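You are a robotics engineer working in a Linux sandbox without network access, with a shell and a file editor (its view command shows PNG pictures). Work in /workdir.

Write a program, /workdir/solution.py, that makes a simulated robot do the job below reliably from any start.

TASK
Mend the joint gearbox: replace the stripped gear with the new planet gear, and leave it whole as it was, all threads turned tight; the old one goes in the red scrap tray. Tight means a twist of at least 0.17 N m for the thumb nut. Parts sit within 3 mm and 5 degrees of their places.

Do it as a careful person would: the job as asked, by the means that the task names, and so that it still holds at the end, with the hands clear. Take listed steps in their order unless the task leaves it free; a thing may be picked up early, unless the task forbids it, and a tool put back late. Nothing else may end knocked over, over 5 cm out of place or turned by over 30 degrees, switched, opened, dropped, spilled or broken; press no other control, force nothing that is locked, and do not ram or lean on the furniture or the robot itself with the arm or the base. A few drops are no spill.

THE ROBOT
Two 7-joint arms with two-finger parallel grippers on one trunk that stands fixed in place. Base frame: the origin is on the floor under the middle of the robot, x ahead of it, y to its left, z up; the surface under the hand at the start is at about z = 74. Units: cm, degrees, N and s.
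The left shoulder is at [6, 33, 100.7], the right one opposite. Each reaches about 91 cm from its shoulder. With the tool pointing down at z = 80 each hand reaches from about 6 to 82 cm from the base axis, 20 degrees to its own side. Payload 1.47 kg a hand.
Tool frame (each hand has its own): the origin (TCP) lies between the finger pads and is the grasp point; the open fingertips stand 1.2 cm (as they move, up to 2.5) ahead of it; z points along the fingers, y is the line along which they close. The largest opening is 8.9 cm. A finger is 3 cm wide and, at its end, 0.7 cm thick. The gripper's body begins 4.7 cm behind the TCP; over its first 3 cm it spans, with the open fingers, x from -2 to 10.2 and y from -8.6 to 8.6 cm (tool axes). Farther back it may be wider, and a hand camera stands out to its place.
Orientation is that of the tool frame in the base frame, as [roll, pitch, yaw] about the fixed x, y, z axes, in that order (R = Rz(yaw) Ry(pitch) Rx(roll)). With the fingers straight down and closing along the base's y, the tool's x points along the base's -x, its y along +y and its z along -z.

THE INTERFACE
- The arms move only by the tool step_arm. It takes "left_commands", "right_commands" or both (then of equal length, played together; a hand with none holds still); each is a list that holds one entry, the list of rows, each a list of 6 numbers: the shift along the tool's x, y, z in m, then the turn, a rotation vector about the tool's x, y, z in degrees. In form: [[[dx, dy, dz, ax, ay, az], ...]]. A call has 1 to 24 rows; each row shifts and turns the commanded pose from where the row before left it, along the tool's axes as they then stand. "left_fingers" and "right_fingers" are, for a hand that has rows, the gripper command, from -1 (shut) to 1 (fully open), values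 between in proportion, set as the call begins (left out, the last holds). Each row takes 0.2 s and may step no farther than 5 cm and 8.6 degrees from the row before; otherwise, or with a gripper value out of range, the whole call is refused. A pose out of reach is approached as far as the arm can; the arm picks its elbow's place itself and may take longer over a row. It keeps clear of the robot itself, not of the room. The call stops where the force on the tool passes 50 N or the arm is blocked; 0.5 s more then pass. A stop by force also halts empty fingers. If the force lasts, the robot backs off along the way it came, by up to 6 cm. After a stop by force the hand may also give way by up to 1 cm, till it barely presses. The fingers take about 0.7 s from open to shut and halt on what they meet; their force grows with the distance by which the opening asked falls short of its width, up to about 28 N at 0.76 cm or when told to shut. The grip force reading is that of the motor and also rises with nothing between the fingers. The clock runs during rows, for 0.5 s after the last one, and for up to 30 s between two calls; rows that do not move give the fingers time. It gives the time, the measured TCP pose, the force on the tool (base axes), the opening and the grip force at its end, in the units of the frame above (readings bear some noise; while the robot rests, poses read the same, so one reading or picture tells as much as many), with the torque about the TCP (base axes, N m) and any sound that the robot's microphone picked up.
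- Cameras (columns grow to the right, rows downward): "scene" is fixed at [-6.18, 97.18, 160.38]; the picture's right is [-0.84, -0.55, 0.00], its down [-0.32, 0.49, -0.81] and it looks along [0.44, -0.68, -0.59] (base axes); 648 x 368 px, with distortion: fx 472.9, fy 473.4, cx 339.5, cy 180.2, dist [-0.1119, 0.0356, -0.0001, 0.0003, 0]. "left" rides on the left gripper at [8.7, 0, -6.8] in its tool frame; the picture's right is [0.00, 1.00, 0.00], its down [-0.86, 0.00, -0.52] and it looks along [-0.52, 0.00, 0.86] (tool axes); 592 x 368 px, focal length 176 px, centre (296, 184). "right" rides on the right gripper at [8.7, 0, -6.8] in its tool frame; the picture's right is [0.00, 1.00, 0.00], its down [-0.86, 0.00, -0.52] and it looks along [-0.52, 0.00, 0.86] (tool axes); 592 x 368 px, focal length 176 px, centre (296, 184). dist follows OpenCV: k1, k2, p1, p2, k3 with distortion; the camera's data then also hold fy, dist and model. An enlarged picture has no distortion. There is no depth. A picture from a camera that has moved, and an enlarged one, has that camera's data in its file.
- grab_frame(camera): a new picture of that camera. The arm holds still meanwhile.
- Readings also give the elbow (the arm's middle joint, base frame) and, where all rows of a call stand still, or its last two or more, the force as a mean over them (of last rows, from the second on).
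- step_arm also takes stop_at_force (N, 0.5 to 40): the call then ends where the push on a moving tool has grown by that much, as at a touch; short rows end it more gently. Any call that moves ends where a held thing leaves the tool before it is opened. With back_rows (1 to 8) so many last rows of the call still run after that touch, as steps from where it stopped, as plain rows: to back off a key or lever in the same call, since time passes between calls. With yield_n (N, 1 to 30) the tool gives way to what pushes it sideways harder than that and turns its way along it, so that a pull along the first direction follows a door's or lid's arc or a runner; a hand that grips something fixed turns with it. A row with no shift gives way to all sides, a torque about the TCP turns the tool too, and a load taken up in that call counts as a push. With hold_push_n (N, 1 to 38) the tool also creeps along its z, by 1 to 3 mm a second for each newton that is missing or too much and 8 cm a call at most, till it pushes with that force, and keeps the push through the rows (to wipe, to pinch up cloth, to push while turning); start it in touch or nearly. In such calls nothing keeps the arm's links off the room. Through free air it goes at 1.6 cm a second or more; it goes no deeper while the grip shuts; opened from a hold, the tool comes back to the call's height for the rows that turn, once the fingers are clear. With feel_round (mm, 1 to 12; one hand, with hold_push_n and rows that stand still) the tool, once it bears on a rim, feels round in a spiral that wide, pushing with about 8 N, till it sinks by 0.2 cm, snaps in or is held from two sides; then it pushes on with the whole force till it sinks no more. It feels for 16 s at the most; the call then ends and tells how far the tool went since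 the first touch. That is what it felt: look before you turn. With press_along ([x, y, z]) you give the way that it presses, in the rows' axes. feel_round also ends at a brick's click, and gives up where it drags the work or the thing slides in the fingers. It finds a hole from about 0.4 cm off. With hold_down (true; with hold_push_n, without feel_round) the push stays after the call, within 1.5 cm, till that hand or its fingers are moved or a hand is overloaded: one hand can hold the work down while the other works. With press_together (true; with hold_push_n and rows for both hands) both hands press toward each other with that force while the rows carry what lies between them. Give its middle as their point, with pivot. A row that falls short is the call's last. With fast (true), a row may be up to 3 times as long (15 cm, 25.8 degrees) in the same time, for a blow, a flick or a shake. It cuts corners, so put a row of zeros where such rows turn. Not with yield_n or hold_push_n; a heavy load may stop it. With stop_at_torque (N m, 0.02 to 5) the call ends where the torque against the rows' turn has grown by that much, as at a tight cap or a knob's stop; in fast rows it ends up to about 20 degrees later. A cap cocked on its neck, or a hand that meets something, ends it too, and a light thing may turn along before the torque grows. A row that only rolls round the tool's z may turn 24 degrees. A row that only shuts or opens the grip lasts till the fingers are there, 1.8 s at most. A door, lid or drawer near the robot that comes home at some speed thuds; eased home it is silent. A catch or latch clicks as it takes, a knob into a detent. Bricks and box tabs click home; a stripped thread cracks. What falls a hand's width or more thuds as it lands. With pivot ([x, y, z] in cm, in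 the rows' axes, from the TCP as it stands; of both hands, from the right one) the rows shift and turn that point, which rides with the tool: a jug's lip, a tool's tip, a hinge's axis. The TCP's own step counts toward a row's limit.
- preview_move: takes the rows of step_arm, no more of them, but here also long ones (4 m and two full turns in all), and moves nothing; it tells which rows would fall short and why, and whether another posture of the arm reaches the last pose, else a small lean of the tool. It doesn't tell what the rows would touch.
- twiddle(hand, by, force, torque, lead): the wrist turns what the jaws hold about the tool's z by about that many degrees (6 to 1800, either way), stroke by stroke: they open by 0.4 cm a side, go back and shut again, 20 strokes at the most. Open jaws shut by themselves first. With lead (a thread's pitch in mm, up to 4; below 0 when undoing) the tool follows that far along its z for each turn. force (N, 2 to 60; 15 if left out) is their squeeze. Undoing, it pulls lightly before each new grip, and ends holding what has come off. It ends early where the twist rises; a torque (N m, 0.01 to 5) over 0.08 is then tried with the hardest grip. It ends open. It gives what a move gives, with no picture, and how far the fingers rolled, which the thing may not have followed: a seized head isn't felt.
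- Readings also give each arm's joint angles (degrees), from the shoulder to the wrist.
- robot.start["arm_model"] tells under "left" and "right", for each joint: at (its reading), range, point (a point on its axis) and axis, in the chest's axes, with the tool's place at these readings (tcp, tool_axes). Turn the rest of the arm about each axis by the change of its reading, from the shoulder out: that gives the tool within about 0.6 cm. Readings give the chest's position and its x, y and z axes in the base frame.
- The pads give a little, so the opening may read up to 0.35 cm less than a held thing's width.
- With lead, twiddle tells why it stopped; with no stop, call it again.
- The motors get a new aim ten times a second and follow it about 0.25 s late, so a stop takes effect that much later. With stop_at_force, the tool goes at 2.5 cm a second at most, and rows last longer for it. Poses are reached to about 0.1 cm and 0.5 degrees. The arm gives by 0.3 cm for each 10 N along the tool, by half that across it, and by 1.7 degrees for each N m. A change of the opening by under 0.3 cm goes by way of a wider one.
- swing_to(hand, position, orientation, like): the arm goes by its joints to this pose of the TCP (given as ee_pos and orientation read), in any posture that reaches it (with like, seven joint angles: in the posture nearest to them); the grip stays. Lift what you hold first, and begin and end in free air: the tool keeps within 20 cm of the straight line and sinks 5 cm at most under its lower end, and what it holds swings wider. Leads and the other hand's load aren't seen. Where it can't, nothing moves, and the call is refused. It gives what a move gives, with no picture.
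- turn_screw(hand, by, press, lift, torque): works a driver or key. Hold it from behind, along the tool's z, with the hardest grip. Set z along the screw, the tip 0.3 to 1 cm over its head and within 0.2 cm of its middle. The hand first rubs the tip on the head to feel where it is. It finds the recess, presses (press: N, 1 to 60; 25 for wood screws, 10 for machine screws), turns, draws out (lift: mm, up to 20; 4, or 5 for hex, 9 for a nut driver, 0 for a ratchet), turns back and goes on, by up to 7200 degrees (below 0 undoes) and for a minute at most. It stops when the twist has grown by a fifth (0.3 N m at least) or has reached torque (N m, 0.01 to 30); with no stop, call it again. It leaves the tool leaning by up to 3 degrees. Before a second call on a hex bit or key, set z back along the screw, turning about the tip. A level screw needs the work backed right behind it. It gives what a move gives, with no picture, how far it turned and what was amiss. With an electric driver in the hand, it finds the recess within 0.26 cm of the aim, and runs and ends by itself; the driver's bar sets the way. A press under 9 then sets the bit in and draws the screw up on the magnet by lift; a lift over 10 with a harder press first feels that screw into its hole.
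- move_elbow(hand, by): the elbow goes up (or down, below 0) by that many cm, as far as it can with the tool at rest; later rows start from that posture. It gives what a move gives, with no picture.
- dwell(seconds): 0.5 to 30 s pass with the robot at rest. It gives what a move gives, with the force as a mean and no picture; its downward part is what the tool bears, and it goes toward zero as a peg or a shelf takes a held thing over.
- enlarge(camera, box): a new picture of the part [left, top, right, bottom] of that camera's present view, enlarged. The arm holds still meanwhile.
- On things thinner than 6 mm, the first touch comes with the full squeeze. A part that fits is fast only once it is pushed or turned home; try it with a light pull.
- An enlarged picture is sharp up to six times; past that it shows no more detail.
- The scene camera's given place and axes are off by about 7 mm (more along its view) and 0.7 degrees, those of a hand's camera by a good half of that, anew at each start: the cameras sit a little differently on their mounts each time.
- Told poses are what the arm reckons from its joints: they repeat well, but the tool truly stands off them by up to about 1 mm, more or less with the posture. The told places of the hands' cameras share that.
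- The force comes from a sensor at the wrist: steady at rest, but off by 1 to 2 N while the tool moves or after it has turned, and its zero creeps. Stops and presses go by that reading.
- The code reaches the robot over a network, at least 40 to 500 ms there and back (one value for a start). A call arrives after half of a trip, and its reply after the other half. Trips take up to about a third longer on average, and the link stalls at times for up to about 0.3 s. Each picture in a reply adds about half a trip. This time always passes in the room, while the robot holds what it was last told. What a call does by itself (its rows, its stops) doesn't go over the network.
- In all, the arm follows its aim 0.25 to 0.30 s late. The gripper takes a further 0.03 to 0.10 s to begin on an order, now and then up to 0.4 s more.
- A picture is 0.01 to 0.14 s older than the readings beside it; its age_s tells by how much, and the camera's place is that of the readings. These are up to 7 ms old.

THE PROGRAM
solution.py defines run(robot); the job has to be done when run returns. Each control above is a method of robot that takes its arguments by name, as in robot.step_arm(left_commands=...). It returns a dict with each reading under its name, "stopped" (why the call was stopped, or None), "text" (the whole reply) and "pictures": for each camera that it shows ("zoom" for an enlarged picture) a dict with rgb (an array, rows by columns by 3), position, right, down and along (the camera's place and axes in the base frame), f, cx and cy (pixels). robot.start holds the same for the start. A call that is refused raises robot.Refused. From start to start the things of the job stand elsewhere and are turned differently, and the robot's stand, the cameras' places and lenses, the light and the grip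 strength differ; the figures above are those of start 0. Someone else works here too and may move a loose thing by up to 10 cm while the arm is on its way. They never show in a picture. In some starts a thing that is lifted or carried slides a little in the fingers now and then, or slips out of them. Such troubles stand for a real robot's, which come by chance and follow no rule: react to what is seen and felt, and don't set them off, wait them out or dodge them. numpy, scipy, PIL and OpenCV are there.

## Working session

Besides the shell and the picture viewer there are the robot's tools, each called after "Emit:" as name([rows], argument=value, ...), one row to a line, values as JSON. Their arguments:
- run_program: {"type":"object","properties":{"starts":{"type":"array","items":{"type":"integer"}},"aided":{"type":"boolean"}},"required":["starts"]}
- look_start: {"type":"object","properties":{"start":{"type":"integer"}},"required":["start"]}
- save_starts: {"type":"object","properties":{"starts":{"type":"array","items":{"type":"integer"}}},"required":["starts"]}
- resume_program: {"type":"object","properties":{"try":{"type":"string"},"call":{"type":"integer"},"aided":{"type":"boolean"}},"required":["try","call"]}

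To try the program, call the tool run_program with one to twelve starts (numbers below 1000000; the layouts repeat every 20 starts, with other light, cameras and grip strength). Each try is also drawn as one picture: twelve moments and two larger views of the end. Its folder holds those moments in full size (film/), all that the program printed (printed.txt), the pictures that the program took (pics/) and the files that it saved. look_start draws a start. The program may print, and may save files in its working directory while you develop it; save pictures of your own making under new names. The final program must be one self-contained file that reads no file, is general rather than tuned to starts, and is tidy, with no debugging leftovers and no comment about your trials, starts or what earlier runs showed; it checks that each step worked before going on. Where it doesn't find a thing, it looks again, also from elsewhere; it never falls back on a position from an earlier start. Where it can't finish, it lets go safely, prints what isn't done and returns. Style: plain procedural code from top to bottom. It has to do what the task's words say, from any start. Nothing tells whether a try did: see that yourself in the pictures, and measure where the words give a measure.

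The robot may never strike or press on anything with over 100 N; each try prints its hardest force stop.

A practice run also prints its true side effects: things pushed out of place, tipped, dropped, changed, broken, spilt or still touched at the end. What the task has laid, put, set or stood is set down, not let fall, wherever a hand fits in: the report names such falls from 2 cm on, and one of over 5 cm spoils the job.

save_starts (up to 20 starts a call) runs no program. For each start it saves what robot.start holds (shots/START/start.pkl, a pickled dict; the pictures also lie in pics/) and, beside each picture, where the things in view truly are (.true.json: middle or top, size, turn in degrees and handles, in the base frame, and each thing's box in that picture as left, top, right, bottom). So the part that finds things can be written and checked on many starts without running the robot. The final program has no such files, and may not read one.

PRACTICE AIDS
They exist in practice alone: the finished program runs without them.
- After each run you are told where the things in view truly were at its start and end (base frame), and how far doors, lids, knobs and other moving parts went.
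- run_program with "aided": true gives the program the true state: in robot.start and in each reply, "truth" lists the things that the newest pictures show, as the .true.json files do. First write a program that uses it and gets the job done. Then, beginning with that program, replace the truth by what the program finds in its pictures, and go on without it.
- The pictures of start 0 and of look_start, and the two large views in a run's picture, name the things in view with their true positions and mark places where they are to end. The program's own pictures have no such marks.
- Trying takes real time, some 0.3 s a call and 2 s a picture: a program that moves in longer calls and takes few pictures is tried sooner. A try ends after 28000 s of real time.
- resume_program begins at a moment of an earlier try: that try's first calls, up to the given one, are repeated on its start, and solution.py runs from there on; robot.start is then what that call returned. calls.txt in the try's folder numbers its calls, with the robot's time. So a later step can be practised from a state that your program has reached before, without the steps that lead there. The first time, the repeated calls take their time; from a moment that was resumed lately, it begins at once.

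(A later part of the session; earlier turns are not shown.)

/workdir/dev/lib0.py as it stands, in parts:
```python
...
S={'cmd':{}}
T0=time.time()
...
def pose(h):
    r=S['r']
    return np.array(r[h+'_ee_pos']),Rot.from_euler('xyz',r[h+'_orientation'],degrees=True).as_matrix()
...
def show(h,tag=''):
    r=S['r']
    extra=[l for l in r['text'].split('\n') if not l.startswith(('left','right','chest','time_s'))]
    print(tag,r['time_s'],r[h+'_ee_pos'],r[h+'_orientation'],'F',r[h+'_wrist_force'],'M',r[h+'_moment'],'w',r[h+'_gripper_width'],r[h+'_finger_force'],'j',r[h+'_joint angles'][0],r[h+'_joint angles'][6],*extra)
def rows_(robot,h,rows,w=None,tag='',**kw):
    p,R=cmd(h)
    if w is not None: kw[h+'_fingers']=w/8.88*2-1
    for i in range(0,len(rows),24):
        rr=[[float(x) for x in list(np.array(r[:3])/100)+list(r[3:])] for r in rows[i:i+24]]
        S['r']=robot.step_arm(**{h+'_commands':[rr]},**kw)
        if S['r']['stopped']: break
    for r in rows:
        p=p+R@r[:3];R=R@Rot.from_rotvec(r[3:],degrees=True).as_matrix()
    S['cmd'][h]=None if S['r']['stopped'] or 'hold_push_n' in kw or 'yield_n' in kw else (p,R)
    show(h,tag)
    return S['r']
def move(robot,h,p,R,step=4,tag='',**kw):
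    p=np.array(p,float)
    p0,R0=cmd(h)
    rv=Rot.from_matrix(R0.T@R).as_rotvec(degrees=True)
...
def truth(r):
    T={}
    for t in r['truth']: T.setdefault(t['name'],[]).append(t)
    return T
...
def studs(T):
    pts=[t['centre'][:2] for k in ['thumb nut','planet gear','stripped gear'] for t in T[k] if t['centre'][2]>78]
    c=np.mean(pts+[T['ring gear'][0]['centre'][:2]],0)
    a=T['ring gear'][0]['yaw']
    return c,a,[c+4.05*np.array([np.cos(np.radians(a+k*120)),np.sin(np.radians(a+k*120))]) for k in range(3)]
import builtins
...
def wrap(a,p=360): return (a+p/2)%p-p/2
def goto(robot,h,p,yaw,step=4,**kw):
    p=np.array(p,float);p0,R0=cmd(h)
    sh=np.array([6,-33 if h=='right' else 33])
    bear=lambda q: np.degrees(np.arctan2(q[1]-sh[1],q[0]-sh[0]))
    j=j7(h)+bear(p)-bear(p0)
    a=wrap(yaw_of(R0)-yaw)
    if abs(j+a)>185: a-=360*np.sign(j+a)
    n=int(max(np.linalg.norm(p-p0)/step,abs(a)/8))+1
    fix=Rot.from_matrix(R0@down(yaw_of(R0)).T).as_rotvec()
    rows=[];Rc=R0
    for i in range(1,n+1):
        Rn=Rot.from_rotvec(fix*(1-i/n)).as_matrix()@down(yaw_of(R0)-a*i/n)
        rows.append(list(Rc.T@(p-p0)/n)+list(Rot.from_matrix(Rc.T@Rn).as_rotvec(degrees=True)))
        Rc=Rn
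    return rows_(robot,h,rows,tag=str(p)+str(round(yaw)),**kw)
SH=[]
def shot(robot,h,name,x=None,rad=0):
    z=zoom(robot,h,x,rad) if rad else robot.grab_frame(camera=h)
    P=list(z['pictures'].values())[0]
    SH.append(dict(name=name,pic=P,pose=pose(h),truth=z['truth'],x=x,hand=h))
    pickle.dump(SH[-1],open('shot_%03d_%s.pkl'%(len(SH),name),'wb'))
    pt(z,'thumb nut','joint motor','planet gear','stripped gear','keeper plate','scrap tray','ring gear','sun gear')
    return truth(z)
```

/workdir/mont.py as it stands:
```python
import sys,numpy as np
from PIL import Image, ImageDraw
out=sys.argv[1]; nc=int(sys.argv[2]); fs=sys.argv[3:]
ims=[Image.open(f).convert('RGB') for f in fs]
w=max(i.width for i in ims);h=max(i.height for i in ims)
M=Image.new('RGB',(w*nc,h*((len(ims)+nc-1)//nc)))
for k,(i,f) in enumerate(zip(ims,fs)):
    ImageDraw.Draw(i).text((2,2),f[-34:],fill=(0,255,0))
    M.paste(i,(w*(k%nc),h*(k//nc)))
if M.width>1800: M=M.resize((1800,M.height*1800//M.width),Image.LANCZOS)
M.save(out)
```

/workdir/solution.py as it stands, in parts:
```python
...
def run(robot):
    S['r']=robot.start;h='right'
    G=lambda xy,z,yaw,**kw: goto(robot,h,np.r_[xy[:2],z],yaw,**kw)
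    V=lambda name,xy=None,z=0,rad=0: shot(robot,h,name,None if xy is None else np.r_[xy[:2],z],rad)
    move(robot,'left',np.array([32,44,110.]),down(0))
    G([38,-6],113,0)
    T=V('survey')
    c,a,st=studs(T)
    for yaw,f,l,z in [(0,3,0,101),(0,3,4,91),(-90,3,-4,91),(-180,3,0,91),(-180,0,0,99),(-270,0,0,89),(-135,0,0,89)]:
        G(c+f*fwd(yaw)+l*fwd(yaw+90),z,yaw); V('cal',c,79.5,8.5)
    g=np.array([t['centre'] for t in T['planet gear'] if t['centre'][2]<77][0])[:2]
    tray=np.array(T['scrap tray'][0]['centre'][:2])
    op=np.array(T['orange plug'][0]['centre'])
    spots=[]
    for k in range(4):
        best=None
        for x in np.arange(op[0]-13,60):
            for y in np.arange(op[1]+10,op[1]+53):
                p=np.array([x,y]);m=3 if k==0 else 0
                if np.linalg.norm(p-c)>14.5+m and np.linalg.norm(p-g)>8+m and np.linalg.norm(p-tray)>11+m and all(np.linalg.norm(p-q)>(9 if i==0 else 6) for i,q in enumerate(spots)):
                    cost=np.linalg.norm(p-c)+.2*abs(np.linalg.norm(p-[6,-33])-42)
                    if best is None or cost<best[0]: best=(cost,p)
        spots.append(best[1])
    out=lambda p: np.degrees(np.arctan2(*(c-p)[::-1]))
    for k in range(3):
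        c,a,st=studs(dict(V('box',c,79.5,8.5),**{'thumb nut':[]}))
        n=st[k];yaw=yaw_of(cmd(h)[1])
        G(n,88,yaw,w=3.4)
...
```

```bash
cd /workdir; python3 - <<'E'
s=open('solution.py').read()
l=open('dev/lib0.py').read()
body=s[len(l):]
l=l.replace("""    return rows_(robot,h,rows,tag=str(p)+str(round(yaw)),**kw)
""","""    r=rows_(robot,h,rows+[[0]*6],tag=str(p)+str(round(yaw)),**kw)
    if not r['stopped'] and np.linalg.norm(pose(h)[0]-p)>.2 and again and np.linalg.norm(r[h+'_wrist_force'])<2.5:
        S['cmd'][h]=None
        return goto(robot,h,p,yaw,step,again=False,**kw)
    return r
""").replace("def goto(robot,h,p,yaw,step=4,**kw)","def goto(robot,h,p,yaw,step=4,again=True,**kw)")
l=l.replace("""    show(h,tag)
    return S['r']""","""    show(h,tag)
    st=S['r']['stopped'] or ''
    if 'left the tool' in st or 'passed its limit' in st:
        shot(robot,h,'lost');robot.dwell(seconds=2);shot(robot,h,'lost');raise SystemExit(st)
    return S['r']""")
l=l.replace("    return truth(z)","    S.setdefault('T',truth(robot.start)).update(truth(z))\n    return S['T']")
l=l.replace("""    pts=[t['centre'][:2] for k in ['thumb nut','planet gear','stripped gear'] for t in T[k] if t['centre'][2]>78]
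    c=np.mean(pts+[T['ring gear'][0]['centre'][:2]],0)
    a=T['ring gear'][0]['yaw']
""","""    c=np.array(T['joint motor'][0]['centre'][:2])
    a=T['joint motor'][0]['yaw']+90
    e=[np.array(t['centre'][:2])-4.05*np.array([np.cos(np.radians(a+i*120)),np.sin(np.radians(a+i*120))]) for i in range(3) for k in ['thumb nut','planet gear','stripped gear'] for t in T[k]]
    c=np.mean([x for x in e if np.linalg.norm(x-c)<.2]+[c],0)
""")
open('dev/lib0.py','w').write(l)
body=body.replace("""    T=V('survey')
""","""    T=T0=dict(V('survey'))
    for b in [[148,20,444,204],[0,20,296,204],[296,20,592,204]]:
        pickle.dump(robot.enlarge(camera=h,box=b),open('tile%d.pkl'%b[0],'wb'))
""").replace("""    g=np.array([t['centre'] for t in T['planet gear'] if t['centre'][2]<77][0])[:2]
    tray""","""    g=np.array([t['centre'] for t in T0['planet gear'] if t['centre'][2]<77][0])[:2]
    tray""").replace("if np.linalg.norm(p-c)>14.5+m","if 26<np.linalg.norm(p-[6,-33])<62 and np.linalg.norm(p-c)>14.5+m")
open('dev/aided1.py','w').write(body)
open('solution.py','w').write(l+body)
E
```

```text
(no output)
```

Emit:
run_program(starts=[21,23,24,25,27,28,29,30,33,34,37,39], aided=true)

```text
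start 21: the program ran to its end; ended at 689 s after 327 calls; force stops 0; side effects: none; picture: runs/008_start21/film.png
truly, at the start (base frame, cm): joint motor middle [36.5, -3.5, 78.2], turned -81.0 degrees; ring gear middle [36.5, -3.5, 78.9], turned 9.0 degrees; sun gear middle [36.5, -3.5, 79.6], turned -81.0 degrees; planet gear middle [40.5, -2.9, 79.6], turned 9.0 degrees; planet gear middle [50.7, -22.7, 75.3], turned -2.0 degrees; planet gear middle [35.0, -7.3, 79.6], turned -111.0 degrees; keeper plate middle [37.5, -3.3, 81.9], turned -81.0 degrees; thumb nut middle [40.5, -2.9, 82.4], turned -81.0 degrees; thumb nut middle [34.0, -0.3, 82.4], turned -81.0 degrees; thumb nut middle [35.0, -7.2, 82.4], turned -81.0 degrees; stripped gear middle [34.0, -0.4, 79.6], turned 129.0 degrees; red scrap tray top [46.5, 15.5, 74.4], turned -90.0 degrees; orange plug middle [39.4, -36.9, 74.7], turned 0.0 degrees; scrap tray middle [46.5, 15.5, 75.5], turned -90.0 degrees; red plug middle [33.2, -36.9, 74.7], turned 0.0 degrees; black plug middle [27.0, -36.9, 74.6], turned 0.0 degrees
truly, at the end (base frame, cm): joint motor middle [36.4, -3.6, 78.2], turned -81.0 degrees; ring gear middle [36.4, -3.6, 78.9], turned 9.0 degrees; sun gear middle [36.4, -3.6, 79.6], turned -81.0 degrees; planet gear middle [40.4, -2.9, 79.6], turned 9.0 degrees; planet gear middle [33.9, -0.4, 79.6], turned -135.0 degrees; planet gear middle [34.9, -7.4, 79.6], turned -111.0 degrees; keeper plate middle [37.4, -3.4, 81.9], turned -81.0 degrees; thumb nut middle [40.4, -3.0, 82.5], turned -121.0 degrees; thumb nut middle [33.9, -0.4, 82.5], turned -117.0 degrees; thumb nut middle [35.0, -7.4, 82.5], turned -118.0 degrees; stripped gear middle [46.5, 15.5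, 75.7], turned 180.0 degrees; red scrap tray top [46.5, 15.5, 74.4], turned -90.0 degrees; scrap tray middle [46.5, 15.5, 75.5], turned -90.0 degrees; red plug middle [33.2, -36.9, 74.7], turned 0.0 degrees; orange plug middle [39.4, -36.9, 74.7], turned 0.0 degrees; black plug middle [27.0, -36.9, 74.6], turned 0.0 degrees

start 23: the program ran to its end; ended at 722 s after 332 calls; force stops 0; side effects: none; picture: runs/008_start23/film.png
truly, at the start (base frame, cm): joint motor middle [50.2, -4.7, 78.2], turned -62.0 degrees; ring gear middle [50.2, -4.7, 78.9], turned 28.0 degrees; sun gear middle [50.2, -4.7, 79.6], turned -62.0 degrees; planet gear middle [53.8, -2.7, 79.6], turned 28.0 degrees; planet gear middle [48.7, -26.8, 75.3], turned 119.0 degrees; planet gear middle [50.1, -8.7, 79.6], turned -92.0 degrees; keeper plate middle [51.1, -4.2, 81.9], turned -62.0 degrees; thumb nut middle [53.8, -2.7, 82.4], turned -62.0 degrees; thumb nut middle [46.8, -2.5, 82.4], turned -62.0 degrees; thumb nut middle [50.1, -8.7, 82.4], turned -62.0 degrees; stripped gear middle [46.8, -2.6, 79.6], turned 148.0 degrees; red scrap tray top [51.5, 15.5, 74.4], turned -90.0 degrees; scrap tray middle [51.5, 15.5, 75.5], turned -90.0 degrees; orange plug middle [44.4, -36.9, 74.7], turned 0.0 degrees; red plug middle [38.2, -36.9, 74.7], turned 0.0 degrees; black plug middle [32.0, -36.9, 74.6], turned 0.0 degrees
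truly, at the end (base frame, cm): joint motor middle [50.2, -4.7, 78.2], turned -62.0 degrees; ring gear middle [50.2, -4.7, 78.9], turned 28.0 degrees; sun gear middle [50.2, -4.7, 79.6], turned -62.0 degrees; planet gear middle [53.8, -2.8, 79.6], turned 28.0 degrees; planet gear middle [46.8, -2.5, 79.6], turned 28.0 degrees; planet gear middle [50.1, -8.7, 79.6], turned -92.0 degrees; keeper plate middle [51.1, -4.2, 81.9], turned -62.0 degrees; thumb nut middle [53.7, -2.8, 82.4], turned 137.0 degrees; thumb nut middle [46.7, -2.6, 82.4], turned 143.0 degrees; thumb nut middle [50.1, -8.7, 82.4], turned -72.0 degrees; stripped gear middle [51.6, 15.6, 75.7], turned -180.0 degrees; red scrap tray top [51.5, 15.5, 74.4], turned -90.0 degrees; gearbox leaflet middle [74.1, -4.7, 87.3], turned -92.0 degrees; scrap tray middle [51.5, 15.5, 75.5], turned -90.0 degrees; orange plug middle [44.4, -36.9, 74.7], turned 0.0 degrees; red plug middle [38.2, -36.9, 74.7], turned 0.0 degrees

start 24: the program crashed; ended at 358 s after 202 calls; force stops 0; side effects: none; picture: runs/008_start24/film.png
truly, at the start (base frame, cm): joint motor middle [41.2, -14.7, 78.2], turned -106.0 degrees; ring gear middle [41.2, -14.7, 78.9], turned -16.0 degrees; sun gear middle [41.2, -14.7, 79.6], turned -106.0 degrees; planet gear middle [45.1, -15.8, 79.6], turned -16.0 degrees; planet gear middle [56.3, -7.3, 75.3], turned -73.0 degrees; planet gear middle [38.2, -17.5, 79.6], turned -136.0 degrees; keeper plate middle [42.2, -15.0, 81.9], turned -106.0 degrees; thumb nut middle [45.1, -15.8, 82.4], turned -106.0 degrees; thumb nut middle [40.2, -10.8, 82.4], turned -106.0 degrees; thumb nut middle [38.3, -17.5, 82.4], turned -106.0 degrees; stripped gear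 middle [40.2, -10.9, 79.6], turned 104.0 degrees; red scrap tray top [56.5, 10.5, 74.4], turned -90.0 degrees; scrap tray middle [56.5, 10.5, 75.5], turned -90.0 degrees; black plug middle [37.0, -41.9, 74.6], turned 0.0 degrees; red plug middle [43.2, -41.9, 74.7], turned 0.0 degrees; orange plug middle [49.4, -41.9, 74.7], turned 0.0 degrees
truly, at the end (base frame, cm): joint motor middle [41.2, -14.7, 78.2], turned -106.0 degrees; ring gear middle [41.2, -14.7, 78.9], turned -16.0 degrees; sun gear middle [41.2, -14.7, 79.6], turned -106.0 degrees; planet gear middle [45.1, -15.8, 79.6], turned -16.0 degrees; planet gear middle [40.2, -10.8, 79.6], turned -88.0 degrees; planet gear middle [38.2, -17.5, 79.6], turned -136.0 degrees; keeper plate middle [48.6, -29.8, 74.9], turned 29.0 degrees; thumb nut middle [36.4, -1.0, 74.9], turned 71.0 degrees; thumb nut middle [53.3, -22.9, 74.9], turned -81.0 degrees; thumb nut middle [42.5, 0.2, 74.9], turned 47.0 degrees; stripped gear middle [56.8, 10.4, 75.7], turned -180.0 degrees; red scrap tray top [56.5, 10.5, 74.4], turned -90.0 degrees; orange plug middle [49.4, -41.9, 74.7], turned 0.0 degrees; red plug middle [43.2, -41.9, 74.7], turned 0.0 degrees; black plug middle [37.0, -41.9, 74.6], turned 0.0 degrees; gearbox leaflet middle [81.2, -15.6, 87.3], turned -104.0 degrees
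stopped in row 1 (right hand): the held thing left the tool; the commanded pose is now the measured one

start 25: the program ran to its end; ended at 697 s after 331 calls; force stops 0; side effects: none; picture: runs/008_start25/film.png
truly, at the start (base frame, cm): joint motor middle [50.7, -9.2, 78.2], turned -80.0 degrees; ring gear middle [50.7, -9.2, 78.9], turned 10.0 degrees; sun gear middle [50.7, -9.2, 79.6], turned -80.0 degrees; planet gear middle [54.7, -8.5, 79.6], turned 10.0 degrees; planet gear middle [40.5, -28.1, 75.3], turned 144.0 degrees; planet gear middle [49.3, -13.0, 79.6], turned -110.0 degrees; keeper plate middle [51.8, -9.0, 81.9], turned -80.0 degrees; thumb nut middle [54.7, -8.5, 82.4], turned -80.0 degrees; thumb nut middle [48.1, -6.1, 82.4], turned -80.0 degrees; thumb nut middle [49.3, -13.0, 82.4], turned -80.0 degrees; stripped gear middle [48.2, -6.1, 79.6], turned 130.0 degrees; red scrap tray top [56.5, 10.5, 74.4], turned -90.0 degrees; scrap tray middle [56.5, 10.5, 75.5], turned -90.0 degrees; red plug middle [43.2, -41.9, 74.7], turned 0.0 degrees; orange plug middle [49.4, -41.9, 74.7], turned 0.0 degrees; black plug middle [37.0, -41.9, 74.6], turned 0.0 degrees
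truly, at the end (base frame, cm): joint motor middle [50.7, -9.2, 78.2], turned -80.0 degrees; ring gear middle [50.7, -9.2, 78.9], turned 10.0 degrees; sun gear middle [50.7, -9.2, 79.6], turned -80.0 degrees; planet gear middle [54.7, -8.5, 79.6], turned 10.0 degrees; planet gear middle [48.1, -6.0, 79.6], turned 34.0 degrees; planet gear middle [49.3, -13.0, 79.6], turned -110.0 degrees; keeper plate middle [51.7, -9.0, 81.9], turned -80.0 degrees; thumb nut middle [54.7, -8.5, 82.5], turned -108.0 degrees; thumb nut middle [48.1, -6.1, 82.5], turned -151.0 degrees; thumb nut middle [49.3, -13.0, 82.4], turned 142.0 degrees; stripped gear middle [56.5, 10.6, 75.7], turned -180.0 degrees; red scrap tray top [56.5, 10.5, 74.4], turned -90.0 degrees; scrap tray middle [56.5, 10.5, 75.5], turned -90.0 degrees; gearbox leaflet middle [75.7, -8.1, 87.3], turned -98.0 degrees; orange plug middle [49.4, -41.9, 74.7], turned 0.0 degrees; red plug middle [43.2, -41.9, 74.7], turned 0.0 degrees

start 27: the program ran to its end; ended at 643 s after 324 calls; force stops 0; side effects: none; picture: runs/008_start27/film.png
truly, at the start (base frame, cm): joint motor middle [36.7, -10.0, 78.2], turned -132.0 degrees; ring gear middle [36.7, -10.0, 78.9], turned -42.0 degrees; sun gear middle [36.7, -10.0, 79.6], turned -132.0 degrees; planet gear middle [39.7, -12.7, 79.6], turned -42.0 degrees; planet gear middle [60.1, -15.6, 75.3], turned -107.0 degrees; planet gear middle [32.8, -11.3, 79.6], turned -162.0 degrees; keeper plate middle [37.5, -10.7, 81.9], turned -132.0 degrees; thumb nut middle [39.7, -12.7, 82.4], turned -132.0 degrees; thumb nut middle [37.6, -6.1, 82.4], turned -132.0 degrees; thumb nut middle [32.9, -11.3, 82.4], turned -132.0 degrees; stripped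 gear middle [37.6, -6.1, 79.6], turned 78.0 degrees; red scrap tray top [46.5, 10.5, 74.4], turned -90.0 degrees; scrap tray middle [46.5, 10.5, 75.5], turned -90.0 degrees; orange plug middle [39.4, -41.9, 74.7], turned 0.0 degrees; red plug middle [33.2, -41.9, 74.7], turned 0.0 degrees; black plug middle [27.0, -41.9, 74.6], turned 0.0 degrees
truly, at the end (base frame, cm): joint motor middle [36.7, -10.0, 78.2], turned -132.0 degrees; ring gear middle [36.7, -10.0, 78.9], turned -42.0 degrees; sun gear middle [36.7, -10.0, 79.6], turned -132.0 degrees; planet gear middle [39.7, -12.7, 79.6], turned -42.0 degrees; planet gear middle [37.5, -6.1, 79.6], turned 78.0 degrees; planet gear middle [32.8, -11.3, 79.6], turned -162.0 degrees; keeper plate middle [37.5, -10.7, 81.9], turned -132.0 degrees; thumb nut middle [39.7, -12.7, 82.5], turned -163.0 degrees; thumb nut middle [37.5, -6.0, 82.5], turned -165.0 degrees; thumb nut middle [32.8, -11.2, 82.5], turned -168.0 degrees; stripped gear middle [46.7, 10.6, 75.7], turned -179.0 degrees; red scrap tray top [46.5, 10.5, 74.4], turned -90.0 degrees; scrap tray middle [46.5, 10.5, 75.5], turned -90.0 degrees; red plug middle [33.2, -41.9, 74.7], turned 0.0 degrees; orange plug middle [39.4, -41.9, 74.7], turned 0.0 degrees; black plug middle [27.0, -41.9, 74.6], turned 0.0 degrees

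start 28: the program ran to its end; ended at 695 s after 323 calls; force stops 0; side effects: none; picture: runs/008_start28/film.png
truly, at the start (base frame, cm): joint motor middle [51.6, -14.5, 78.2], turned -98.0 degrees; ring gear middle [51.6, -14.5, 78.9], turned -8.0 degrees; sun gear middle [51.6, -14.5, 79.6], turned -98.0 degrees; planet gear middle [55.6, -15.1, 79.6], turned -8.0 degrees; planet gear middle [32.8, -19.3, 75.3], turned 140.0 degrees; planet gear middle [49.1, -17.8, 79.6], turned -128.0 degrees; keeper plate middle [52.6, -14.7, 81.9], turned -98.0 degrees; thumb nut middle [55.6, -15.1, 82.4], turned -98.0 degrees; thumb nut middle [50.0, -10.8, 82.4], turned -98.0 degrees; thumb nut middle [49.1, -17.7, 82.4], turned -98.0 degrees; stripped gear middle [50.1, -10.9, 79.6], turned 112.0 degrees; red scrap tray top [31.4, -4.9, 74.4], turned -44.0 degrees; scrap tray middle [31.4, -4.9, 75.5], turned -44.0 degrees; gearbox leaflet middle [73.9, -6.3, 87.3], turned -92.0 degrees; orange plug middle [39.4, -41.9, 74.7], turned 0.0 degrees; red plug middle [33.2, -41.9, 74.7], turned 0.0 degrees
truly, at the end (base frame, cm): joint motor middle [51.5, -14.6, 78.2], turned -98.0 degrees; ring gear middle [51.5, -14.6, 78.9], turned -8.0 degrees; sun gear middle [51.5, -14.6, 79.6], turned -98.0 degrees; planet gear middle [55.6, -15.1, 79.6], turned -8.0 degrees; planet gear middle [50.1, -10.8, 79.6], turned 63.0 degrees; planet gear middle [49.0, -17.8, 79.6], turned -128.0 degrees; keeper plate middle [52.6, -14.8, 81.9], turned -99.0 degrees; thumb nut middle [55.5, -15.1, 82.5], turned -165.0 degrees; thumb nut middle [50.0, -10.8, 82.5], turned -100.0 degrees; thumb nut middle [49.0, -17.8, 82.4], turned 147.0 degrees; stripped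 gear middle [31.4, -4.9, 75.7], turned -179.0 degrees; red scrap tray top [31.4, -4.9, 74.4], turned -44.0 degrees; scrap tray middle [31.4, -4.9, 75.5], turned -44.0 degrees; gearbox leaflet middle [73.9, -6.3, 87.3], turned -92.0 degrees; orange plug middle [39.4, -41.9, 74.7], turned 0.0 degrees; red plug middle [33.2, -41.9, 74.7], turned 0.0 degrees

start 29: the program ran to its end; ended at 575 s after 272 calls; force stops 0; side effects: none; picture: runs/008_start29/film.png
truly, at the start (base frame, cm): joint motor middle [30.1, -5.6, 78.2], turned -84.0 degrees; ring gear middle [30.1, -5.6, 78.9], turned 6.0 degrees; sun gear middle [30.1, -5.6, 79.6], turned -84.0 degrees; planet gear middle [34.1, -5.2, 79.6], turned 6.0 degrees; planet gear middle [50.8, -8.2, 75.3], turned -137.0 degrees; planet gear middle [28.5, -9.4, 79.6], turned -114.0 degrees; keeper plate middle [31.1, -5.5, 81.9], turned -84.0 degrees; thumb nut middle [34.1, -5.2, 82.4], turned -84.0 degrees; thumb nut middle [27.7, -2.4, 82.4], turned -84.0 degrees; thumb nut middle [28.5, -9.4, 82.4], turned -84.0 degrees; stripped gear middle [27.7, -2.4, 79.6], turned 126.0 degrees; red scrap tray top [46.5, 5.5, 74.4], turned -90.0 degrees; scrap tray middle [46.5, 5.5, 75.5], turned -90.0 degrees; gearbox leaflet middle [72.4, -11.2, 87.3], turned -78.0 degrees; orange plug middle [39.4, -46.9, 74.7], turned 0.0 degrees; red plug middle [33.2, -46.9, 74.7], turned 0.0 degrees
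truly, at the end (base frame, cm): joint motor middle [30.1, -5.7, 78.2], turned -83.0 degrees; ring gear middle [30.0, -5.6, 78.9], turned 7.0 degrees; sun gear middle [30.1, -5.7, 79.6], turned -87.0 degrees; planet gear middle [34.1, -5.2, 79.6], turned 8.0 degrees; planet gear middle [27.7, -2.3, 79.6], turned 102.0 degrees; planet gear middle [28.5, -9.4, 79.6], turned -115.0 degrees; keeper plate middle [31.1, -5.5, 81.9], turned -83.0 degrees; thumb nut middle [34.1, -5.2, 83.0], turned 30.0 degrees; thumb nut middle [27.7, -2.4, 83.0], turned 68.0 degrees; thumb nut middle [28.5, -9.4, 83.0], turned 98.0 degrees; stripped gear middle [46.7, 5.5, 75.7], turned 179.0 degrees; red scrap tray top [46.5, 5.5, 74.4], turned -90.0 degrees; scrap tray middle [46.5, 5.5, 75.5], turned -90.0 degrees; gearbox leaflet middle [72.4, -11.2, 87.3], turned -78.0 degrees

start 30: the program ran to its end; ended at 671 s after 324 calls; force stops 0; side effects: none; picture: runs/008_start30/film.png
truly, at the start (base frame, cm): joint motor middle [38.2, -15.3, 78.2], turned -64.0 degrees; ring gear middle [38.2, -15.3, 78.9], turned 26.0 degrees; sun gear middle [38.2, -15.3, 79.6], turned -64.0 degrees; planet gear middle [41.8, -13.5, 79.6], turned 26.0 degrees; planet gear middle [56.0, -24.7, 75.3], turned -120.0 degrees; planet gear middle [37.9, -19.4, 79.6], turned -94.0 degrees; keeper plate middle [39.1, -14.9, 81.9], turned -64.0 degrees; thumb nut middle [41.8, -13.5, 82.4], turned -64.0 degrees; thumb nut middle [34.8, -13.1, 82.4], turned -64.0 degrees; thumb nut middle [37.9, -19.4, 82.4], turned -64.0 degrees; stripped gear middle [34.9, -13.1, 79.6], turned 146.0 degrees; red scrap tray top [51.5, 5.5, 74.4], turned -90.0 degrees; scrap tray middle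 [51.5, 5.5, 75.5], turned -90.0 degrees; red plug middle [38.2, -46.9, 74.7], turned 0.0 degrees; orange plug middle [44.4, -46.9, 74.7], turned 0.0 degrees; gearbox leaflet middle [75.2, -17.0, 87.3], turned -92.0 degrees
truly, at the end (base frame, cm): joint motor middle [38.1, -15.3, 78.2], turned -64.0 degrees; ring gear middle [38.2, -15.3, 78.9], turned 26.0 degrees; sun gear middle [38.1, -15.3, 79.6], turned -64.0 degrees; planet gear middle [41.8, -13.5, 79.6], turned 26.0 degrees; planet gear middle [34.8, -13.1, 79.6], turned 145.0 degrees; planet gear middle [37.9, -19.4, 79.6], turned -94.0 degrees; keeper plate middle [39.1, -14.8, 81.9], turned -64.0 degrees; thumb nut middle [41.8, -13.5, 82.5], turned -117.0 degrees; thumb nut middle [34.8, -13.1, 82.5], turned 121.0 degrees; thumb nut middle [37.9, -19.4, 82.5], turned -111.0 degrees; stripped gear middle [51.6, 5.6, 75.7], turned -180.0 degrees; red scrap tray top [51.5, 5.5, 74.4], turned -90.0 degrees; scrap tray middle [51.5, 5.5, 75.5], turned -90.0 degrees; red plug middle [38.2, -46.9, 74.7], turned 0.0 degrees; black plug middle [32.0, -46.9, 74.6], turned 0.0 degrees; orange plug middle [44.4, -46.9, 74.7], turned 0.0 degrees

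start 33: the program crashed; ended at 103 s after 53 calls; force stops 0; side effects: none; picture: runs/008_start33/film.png
truly, at the start (base frame, cm): joint motor middle [44.8, -11.0, 78.2], turned -63.0 degrees; ring gear middle [44.8, -11.0, 78.9], turned 27.0 degrees; sun gear middle [44.8, -11.0, 79.6], turned -63.0 degrees; planet gear middle [48.4, -9.1, 79.6], turned 27.0 degrees; planet gear middle [61.2, -0.2, 75.3], turned -68.0 degrees; planet gear middle [44.6, -15.0, 79.6], turned -93.0 degrees; keeper plate middle [45.7, -10.5, 81.9], turned -63.0 degrees; thumb nut middle [48.4, -9.1, 82.4], turned -63.0 degrees; thumb nut middle [41.4, -8.8, 82.4], turned -63.0 degrees; thumb nut middle [44.6, -15.0, 82.4], turned -63.0 degrees; stripped gear middle [41.4, -8.8, 79.6], turned 147.0 degrees; red scrap tray top [56.5, 10.5, 74.4], turned -90.0 degrees; scrap tray middle [56.5, 10.5, 75.5], turned -90.0 degrees; black plug middle [37.0, -41.9, 74.6], turned 0.0 degrees; red plug middle [43.2, -41.9, 74.7], turned 0.0 degrees; orange plug middle [49.4, -41.9, 74.7], turned 0.0 degrees
truly, at the end (base frame, cm): joint motor middle [44.8, -11.0, 78.2], turned -63.0 degrees; ring gear middle [44.8, -11.0, 78.9], turned 27.0 degrees; sun gear middle [44.8, -11.0, 79.6], turned -63.0 degrees; planet gear middle [48.4, -9.1, 79.6], turned 27.0 degrees; planet gear middle [61.2, -0.2, 75.3], turned -68.0 degrees; planet gear middle [44.6, -15.0, 79.6], turned -93.0 degrees; keeper plate middle [45.7, -10.5, 81.9], turned -63.0 degrees; thumb nut middle [48.4, -9.1, 83.2], turned -174.0 degrees; thumb nut middle [41.4, -8.8, 82.4], turned -63.0 degrees; thumb nut middle [44.6, -15.0, 82.4], turned -63.0 degrees; stripped gear middle [41.4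, -8.8, 79.6], turned 147.0 degrees; red scrap tray top [56.5, 10.5, 74.4], turned -90.0 degrees; scrap tray middle [56.5, 10.5, 75.5], turned -90.0 degrees; gearbox leaflet middle [77.2, -4.7, 87.3], turned -88.0 degrees; orange plug middle [49.4, -41.9, 74.7], turned 0.0 degrees; red plug middle [43.2, -41.9, 74.7], turned 0.0 degrees
stopped in row 1 (right hand): the held thing left the tool; the commanded pose is now the measured one

start 34: the program ran to its end; ended at 769 s after 335 calls; force stops 0; side effects: none; picture: runs/008_start34/film.png
truly, at the start (base frame, cm): joint motor middle [32.7, -17.7, 78.2], turned -78.0 degrees; ring gear middle [32.7, -17.7, 78.9], turned 12.0 degrees; sun gear middle [32.7, -17.7, 79.6], turned -78.0 degrees; planet gear middle [36.6, -16.8, 79.6], turned 12.0 degrees; planet gear middle [54.1, -23.9, 75.3], turned -122.0 degrees; planet gear middle [31.4, -21.6, 79.6], turned -108.0 degrees; keeper plate middle [33.7, -17.5, 81.9], turned -78.0 degrees; thumb nut middle [36.6, -16.8, 82.4], turned -78.0 degrees; thumb nut middle [29.9, -14.7, 82.4], turned -78.0 degrees; thumb nut middle [31.4, -21.6, 82.4], turned -78.0 degrees; stripped gear middle [30.0, -14.8, 79.6], turned 132.0 degrees; red scrap tray top [50.9, -3.9, 74.4], turned 83.0 degrees; orange plug middle [39.4, -36.9, 74.7], turned 0.0 degrees; red plug middle [33.2, -36.9, 74.7], turned 0.0 degrees; scrap tray middle [50.9, -3.9, 75.5], turned 83.0 degrees; gearbox leaflet middle [71.1, -1.0, 87.3], turned -89.0 degrees
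truly, at the end (base frame, cm): joint motor middle [32.6, -17.7, 78.2], turned -78.0 degrees; ring gear middle [32.5, -17.7, 78.9], turned 13.0 degrees; sun gear middle [32.7, -17.8, 79.6], turned -84.0 degrees; planet gear middle [36.6, -16.9, 79.6], turned 15.0 degrees; planet gear middle [29.9, -14.7, 79.6], turned 111.0 degrees; planet gear middle [31.3, -21.6, 79.6], turned -107.0 degrees; keeper plate middle [39.2, -0.2, 74.9], turned -172.0 degrees; thumb nut middle [36.6, -16.9, 82.4], turned 179.0 degrees; thumb nut middle [29.9, -14.7, 82.4], turned -172.0 degrees; thumb nut middle [31.4, -21.6, 82.4], turned -171.0 degrees; stripped gear middle [51.0, -3.9, 75.7], turned -180.0 degrees; red scrap tray top [50.9, -3.9, 74.4], turned 83.0 degrees; red plug middle [33.2, -36.9, 74.7], turned 0.0 degrees; orange plug middle [39.4, -36.9, 74.7], turned 0.0 degrees; black plug middle [27.0, -36.9, 74.6], turned 0.0 degrees; scrap tray middle [50.9, -3.9, 75.5], turned 83.0 degrees

start 37: the program ran to its end; ended at 696 s after 326 calls; force stops 0; side effects: none; picture: runs/008_start37/film.png
truly, at the start (base frame, cm): joint motor middle [30.8, -6.2, 78.2], turned -94.0 degrees; ring gear middle [30.8, -6.2, 78.9], turned -4.0 degrees; sun gear middle [30.8, -6.2, 79.6], turned -94.0 degrees; planet gear middle [34.9, -6.4, 79.6], turned -4.0 degrees; planet gear middle [54.1, -10.7, 75.3], turned 118.0 degrees; planet gear middle [28.6, -9.5, 79.6], turned -124.0 degrees; keeper plate middle [31.9, -6.2, 81.9], turned -94.0 degrees; thumb nut middle [34.9, -6.4, 82.4], turned -94.0 degrees; thumb nut middle [29.0, -2.5, 82.4], turned -94.0 degrees; thumb nut middle [28.6, -9.5, 82.4], turned -94.0 degrees; stripped gear middle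 [29.1, -2.6, 79.6], turned 116.0 degrees; red scrap tray top [51.7, 7.3, 74.4], turned -145.0 degrees; orange plug middle [39.4, -31.9, 74.7], turned 0.0 degrees; scrap tray middle [51.7, 7.3, 75.5], turned -145.0 degrees; red plug middle [33.2, -31.9, 74.7], turned 0.0 degrees; black plug middle [27.0, -31.9, 74.6], turned 0.0 degrees
truly, at the end (base frame, cm): joint motor middle [30.8, -6.2, 78.2], turned -94.0 degrees; ring gear middle [30.8, -6.1, 78.9], turned -5.0 degrees; sun gear middle [30.9, -6.2, 79.6], turned -93.0 degrees; planet gear middle [34.9, -6.5, 79.6], turned -4.0 degrees; planet gear middle [29.1, -2.6, 79.6], turned -32.0 degrees; planet gear middle [28.5, -9.5, 79.6], turned -127.0 degrees; keeper plate middle [31.8, -6.2, 81.9], turned -94.0 degrees; thumb nut middle [34.9, -6.5, 82.5], turned -103.0 degrees; thumb nut middle [29.1, -2.5, 82.5], turned -102.0 degrees; thumb nut middle [28.6, -9.5, 82.5], turned -112.0 degrees; stripped gear middle [51.8, 7.3, 75.7], turned -180.0 degrees; red scrap tray top [51.7, 7.3, 74.4], turned -145.0 degrees; scrap tray middle [51.7, 7.3, 75.5], turned -145.0 degrees; red plug middle [33.2, -31.9, 74.7], turned 0.0 degrees; black plug middle [27.0, -31.9, 74.6], turned 0.0 degrees; orange plug middle [39.4, -31.9, 74.7], turned 0.0 degrees

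start 39: the program crashed; ended at 317 s after 130 calls; force stops 0; side effects: none; picture: runs/008_start39/film.png
truly, at the start (base frame, cm): joint motor middle [42.8, -13.3, 78.2], turned -86.0 degrees; ring gear middle [42.8, -13.3, 78.9], turned 4.0 degrees; sun gear middle [42.8, -13.3, 79.6], turned -86.0 degrees; planet gear middle [46.9, -13.1, 79.6], turned 4.0 degrees; planet gear middle [58.7, -22.4, 75.3], turned 160.0 degrees; planet gear middle [41.0, -17.0, 79.6], turned -116.0 degrees; keeper plate middle [43.9, -13.3, 81.9], turned -86.0 degrees; thumb nut middle [46.9, -13.1, 82.4], turned -86.0 degrees; thumb nut middle [40.6, -10.0, 82.4], turned -86.0 degrees; thumb nut middle [41.0, -17.0, 82.4], turned -86.0 degrees; stripped gear middle [40.6, -10.0, 79.6], turned 124.0 degrees; red scrap tray top [62.7, -4.5, 74.4], turned -28.0 degrees; black plug middle [37.0, -41.9, 74.6], turned 0.0 degrees; red plug middle [43.2, -41.9, 74.7], turned 0.0 degrees; orange plug middle [49.4, -41.9, 74.7], turned 0.0 degrees; scrap tray middle [62.7, -4.5, 75.5], turned -28.0 degrees
truly, at the end (base frame, cm): joint motor middle [42.8, -13.3, 78.2], turned -86.0 degrees; ring gear middle [42.8, -13.2, 78.9], turned 4.0 degrees; sun gear middle [42.8, -13.3, 79.6], turned -86.0 degrees; planet gear middle [46.9, -13.1, 79.6], turned 4.0 degrees; planet gear middle [58.7, -22.4, 75.3], turned 160.0 degrees; planet gear middle [41.0, -17.0, 79.6], turned -116.0 degrees; keeper plate middle [43.9, -13.3, 81.9], turned -86.0 degrees; thumb nut middle [37.4, 0.2, 74.9], turned 92.0 degrees; thumb nut middle [40.5, -27.8, 74.9], turned -129.0 degrees; thumb nut middle [44.3, -9.1, 79.5], turned -126.0 degrees; stripped gear middle [40.6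, -10.1, 79.6], turned 123.0 degrees; red scrap tray top [62.7, -4.5, 74.4], turned -28.0 degrees; scrap tray middle [62.7, -4.5, 75.5], turned -28.0 degrees; red plug middle [43.2, -41.9, 74.7], turned 0.0 degrees; black plug middle [37.0, -41.9, 74.6], turned 0.0 degrees; orange plug middle [49.4, -41.9, 74.7], turned 0.0 degrees
stopped in row 8 (right hand): the held thing left the tool; the commanded pose is now the measured one
```

```bash
cd /workdir; f(){ sed -E 's/\[-?1[78][0-9.]+, /[/; s/; the commanded.*//; s/\(right hand\): //; s/ j [-0-9.]+ / j /' | cut -c1-200; }; for s in 24 33 39; do echo == $s; grep -v "  T " runs/008_start$s/log.txt | tail -7 | f; done; tail -2 runs/008_start39/log.txt | grep -o "('thumb[^)]*)" | tail -4; echo == 21;  grep -v "  T " runs/008_start21/log.txt | tail -12 | f; python3 mont.py /tmp/a.png 3 $(for s in 24 33 39; do ls runs/008_start$s/pics/*.png | tail -1; done)
```

```text
== 24
[ 41.436 -17.689  91.   ]275 344.0 [41.43, -17.66, 90.99] [0.1, 94.9] F [0.0, 0.0, -0.3] M [0.01, 0.01, 0.0] w 8.89 0.1 j -65.2
[ 47.178 -28.16   88.   ]114 349.1 [47.16, -28.18, 88.08] [0.1, -65.7] F [0.1, 0.2, 0.0] M [-0.03, 0.01, -0.01] w 8.89 0.0 j 73.7
[ 48.411 -30.923  82.   ]114 350.4 [48.37, -30.88, 82.08] [0.0, -66.1] F [0.0, 0.0, 0.0] M [0.0, -0.02, 0.01] w 3.04 0.1 j 66.0
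[ 48.411 -30.923  77.35 ]114 352.3 [48.45, -30.92, 77.39] [0.0, -66.1] F [-0.1, -0.1, 0.0] M [0.01, 0.0, 0.02] w 3.04 0.0 j 59.9
grip 353.4 [48.46, -30.93, 77.42] [0.1, -66.1] F [0.3, 0.1, -0.1] M [-0.03, 0.03, 0.0] w 1.61 28.3 j 60.2
[ 48.411 -30.923  88.   ]114 354.8 [48.43, -30.9, 88.05] [0.1, -66.1] F [0.1, 0.2, -0.4] M [-0.03, 0.02, 0.0] w 0.0 23.4 j 69.8
[ 41.175 -14.7    88.   ]-16 355.5 [48.44, -30.88, 88.06] [0.1, -66.1] F [0.1, 0.4, -0.2] M [-0.06, 0.01, 0.0] w 0.0 22.4 j 69.7 stopped in row 1 the held thing left the tool
== 33
grip 85.3 [48.39, -9.06, 85.28] [0.1, -125.7] F [-0.5, -0.1, 0.6] M [0.05, -0.05, -0.01] w 2.35 28.0 j 143.9
roll -300 88.7 [48.38, -9.12, 85.4] [0.2, 174.6] F [0.1, 0.8, -0.1] M [-0.08, 0.02, 0.03] w 2.35 28.3 j -146.1
roll 300 92.5 [48.43, -9.1, 85.42] [0.3, -125.6] F [-0.2, -0.7, 0.5] M [0.11, -0.04, 0.01] w 3.41 0.0 j 144.4
grip 93.7 [48.39, -9.04, 85.42] [0.3, -125.4] F [-1.8, 0.3, 0.9] M [0.13, 0.01, 0.0] w 2.4 28.1 j 144.3
roll -300 97.2 [48.41, -9.08, 85.78] [0.3, 174.5] F [0.3, -0.1, -0.5] M [0.01, 0.05, 0.0] w 2.4 28.3 j -146.5
[48.409 -9.136 88.   ]-6 98.7 [48.41, -9.08, 88.31] [0.3, 174.4] F [0.0, -0.1, -0.3] M [0.0, 0.0, 0.01] w 0.0 22.4 j -146.0
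[48.409 -9.136 88.   ]-6 99.5 [48.43, -9.07, 88.31] [0.3, 174.4] F [0.1, -0.2, 0.1] M [0.02, 0.01, 0.0] w 0.0 22.5 j -146.0 stopped in row 1 the held thing left the tool
== 39
roll -300 296.1 [41.04, -16.98, 85.26] [-0.3, 166.8] F [-0.3, 3.9, -0.5] M [-0.07, -0.15, -0.03] w 2.38 28.2 j -143.6
roll 300 300.5 [41.06, -17.03, 85.31] [0.1, -133.5] F [-0.4, 0.1, 0.6] M [-0.02, -0.07, 0.0] w 3.4 0.1 j 154.7
grip 301.9 [41.0, -16.98, 85.31] [0.0, -133.5] F [-2.5, 1.8, 0.5] M [0.04, -0.05, 0.02] w 2.41 27.6 j 154.6
roll -300 305.8 [41.04, -17.09, 85.69] [-0.2, 166.5] F [-0.8, 0.5, 0.1] M [-0.11, -0.14, 0.0] w 2.41 28.1 j -143.1
[ 41.05 -16.99  88.  ]-13 307.6 [41.04, -17.05, 88.24] [-0.3, 166.4] F [-0.8, 0.5, 0.4] M [-0.1, -0.13, 0.0] w 2.41 28.2 j -143.3
[ 41.05 -16.99  88.  ]-13 309.0 [41.13, -17.02, 88.04] [0.2, 166.9] F [-0.8, 0.2, 0.2] M [-0.07, -0.14, 0.0] w 2.41 27.9 j -143.7
[44.4  1.1 88. ]-96 312.2 [43.07, -6.35, 88.01] [0.2, 118.7] F [-0.4, 0.6, -0.7] M [-0.06, -0.06, -0.01] w 0.0 23.1 j -81.7 stopped in row 8 the held thing left the tool
('thumb ', [44.3, -9.1, 79.5], -126.0, 90)
('thumb ', [37.4, 0.2, 74.9], 92.0, 0)
('thumb ', [40.5, -27.8, 74.9], -129.0, 0)
('thumb ', [44.3, -9.1, 79.5], -126.0, 90)
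== 21
roll -300 643.5 [35.07, -7.36, 84.74] [0.0, -172.0] F [0.3, 0.3, 0.2] M [-0.03, 0.05, 0.0] w 3.4 0.0 j -147.7
grip 644.5 [35.06, -7.34, 84.74] [0.0, -172.1] F [-0.2, 0.2, 0.3] M [0.0, -0.03, 0.0] w 2.4 8.4 j -147.6
roll 300 649.4 [35.03, -7.29, 84.6] [-0.2, -112.4] F [1.6, -0.6, 2.3] M [-0.07, 0.29, 0.03] w 2.4 8.4 j 151.7
roll -300 653.4 [35.06, -7.28, 84.56] [-0.1, -172.0] F [0.2, -0.4, -0.2] M [0.07, 0.02, 0.01] w 3.4 0.1 j -147.6
grip 654.5 [35.05, -7.33, 84.56] [-0.1, -172.0] F [0.1, -0.5, 0.0] M [0.01, 0.01, 0.0] w 2.4 11.3 j -147.6
roll 300 658.1 [35.01, -7.32, 84.5] [0.2, -112.2] F [1.6, 0.4, -0.2] M [-0.09, 0.28, -0.02] w 2.4 10.6 j 151.2
roll -300 661.9 [35.08, -7.38, 84.43] [0.2, -172.1] F [0.0, 0.1, 0.1] M [-0.03, -0.01, -0.01] w 3.4 0.1 j -147.5
grip 663.6 [35.08, -7.34, 84.44] [0.2, -172.2] F [0.1, 1.0, 0.0] M [0.01, 0.03, 0.01] w 2.35 10.9 j -147.3
roll 300 666.9 [35.01, -7.38, 84.32] [0.1, -94.0] F [1.4, 1.3, -0.7] M [-0.06, 0.34, -0.03] w 2.35 11.6 j 132.9 stopped in row 13 the torque grew by the amount asked
tw 686.4 [35.02, -7.36, 84.32] [-0.1, 61.2] F [2.3, 1.1, -0.9] M [-0.18, 0.35, 0.01] w 3.52 0.0 j -21.5 fingers rolled: 10.0 strokes: 2 stopped: the twist at the wrist rose to the torque asked for
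[35.049 -7.306 89.   ]-119 687.6 [35.03, -7.29, 89.05] [-0.1, 61.2] F [1.8, 0.8, -0.6] M [-0.13, 0.28, 0.01] w 3.52 0.0 j -23.1
[35.055 -6.154 91.   ]-119 689.2 [35.02, -6.09, 91.02] [0.0, 61.1] F [1.7, 1.2, -1.0] M [-0.19, 0.26, 0.01] w 8.83 0.0 j -21.9
```

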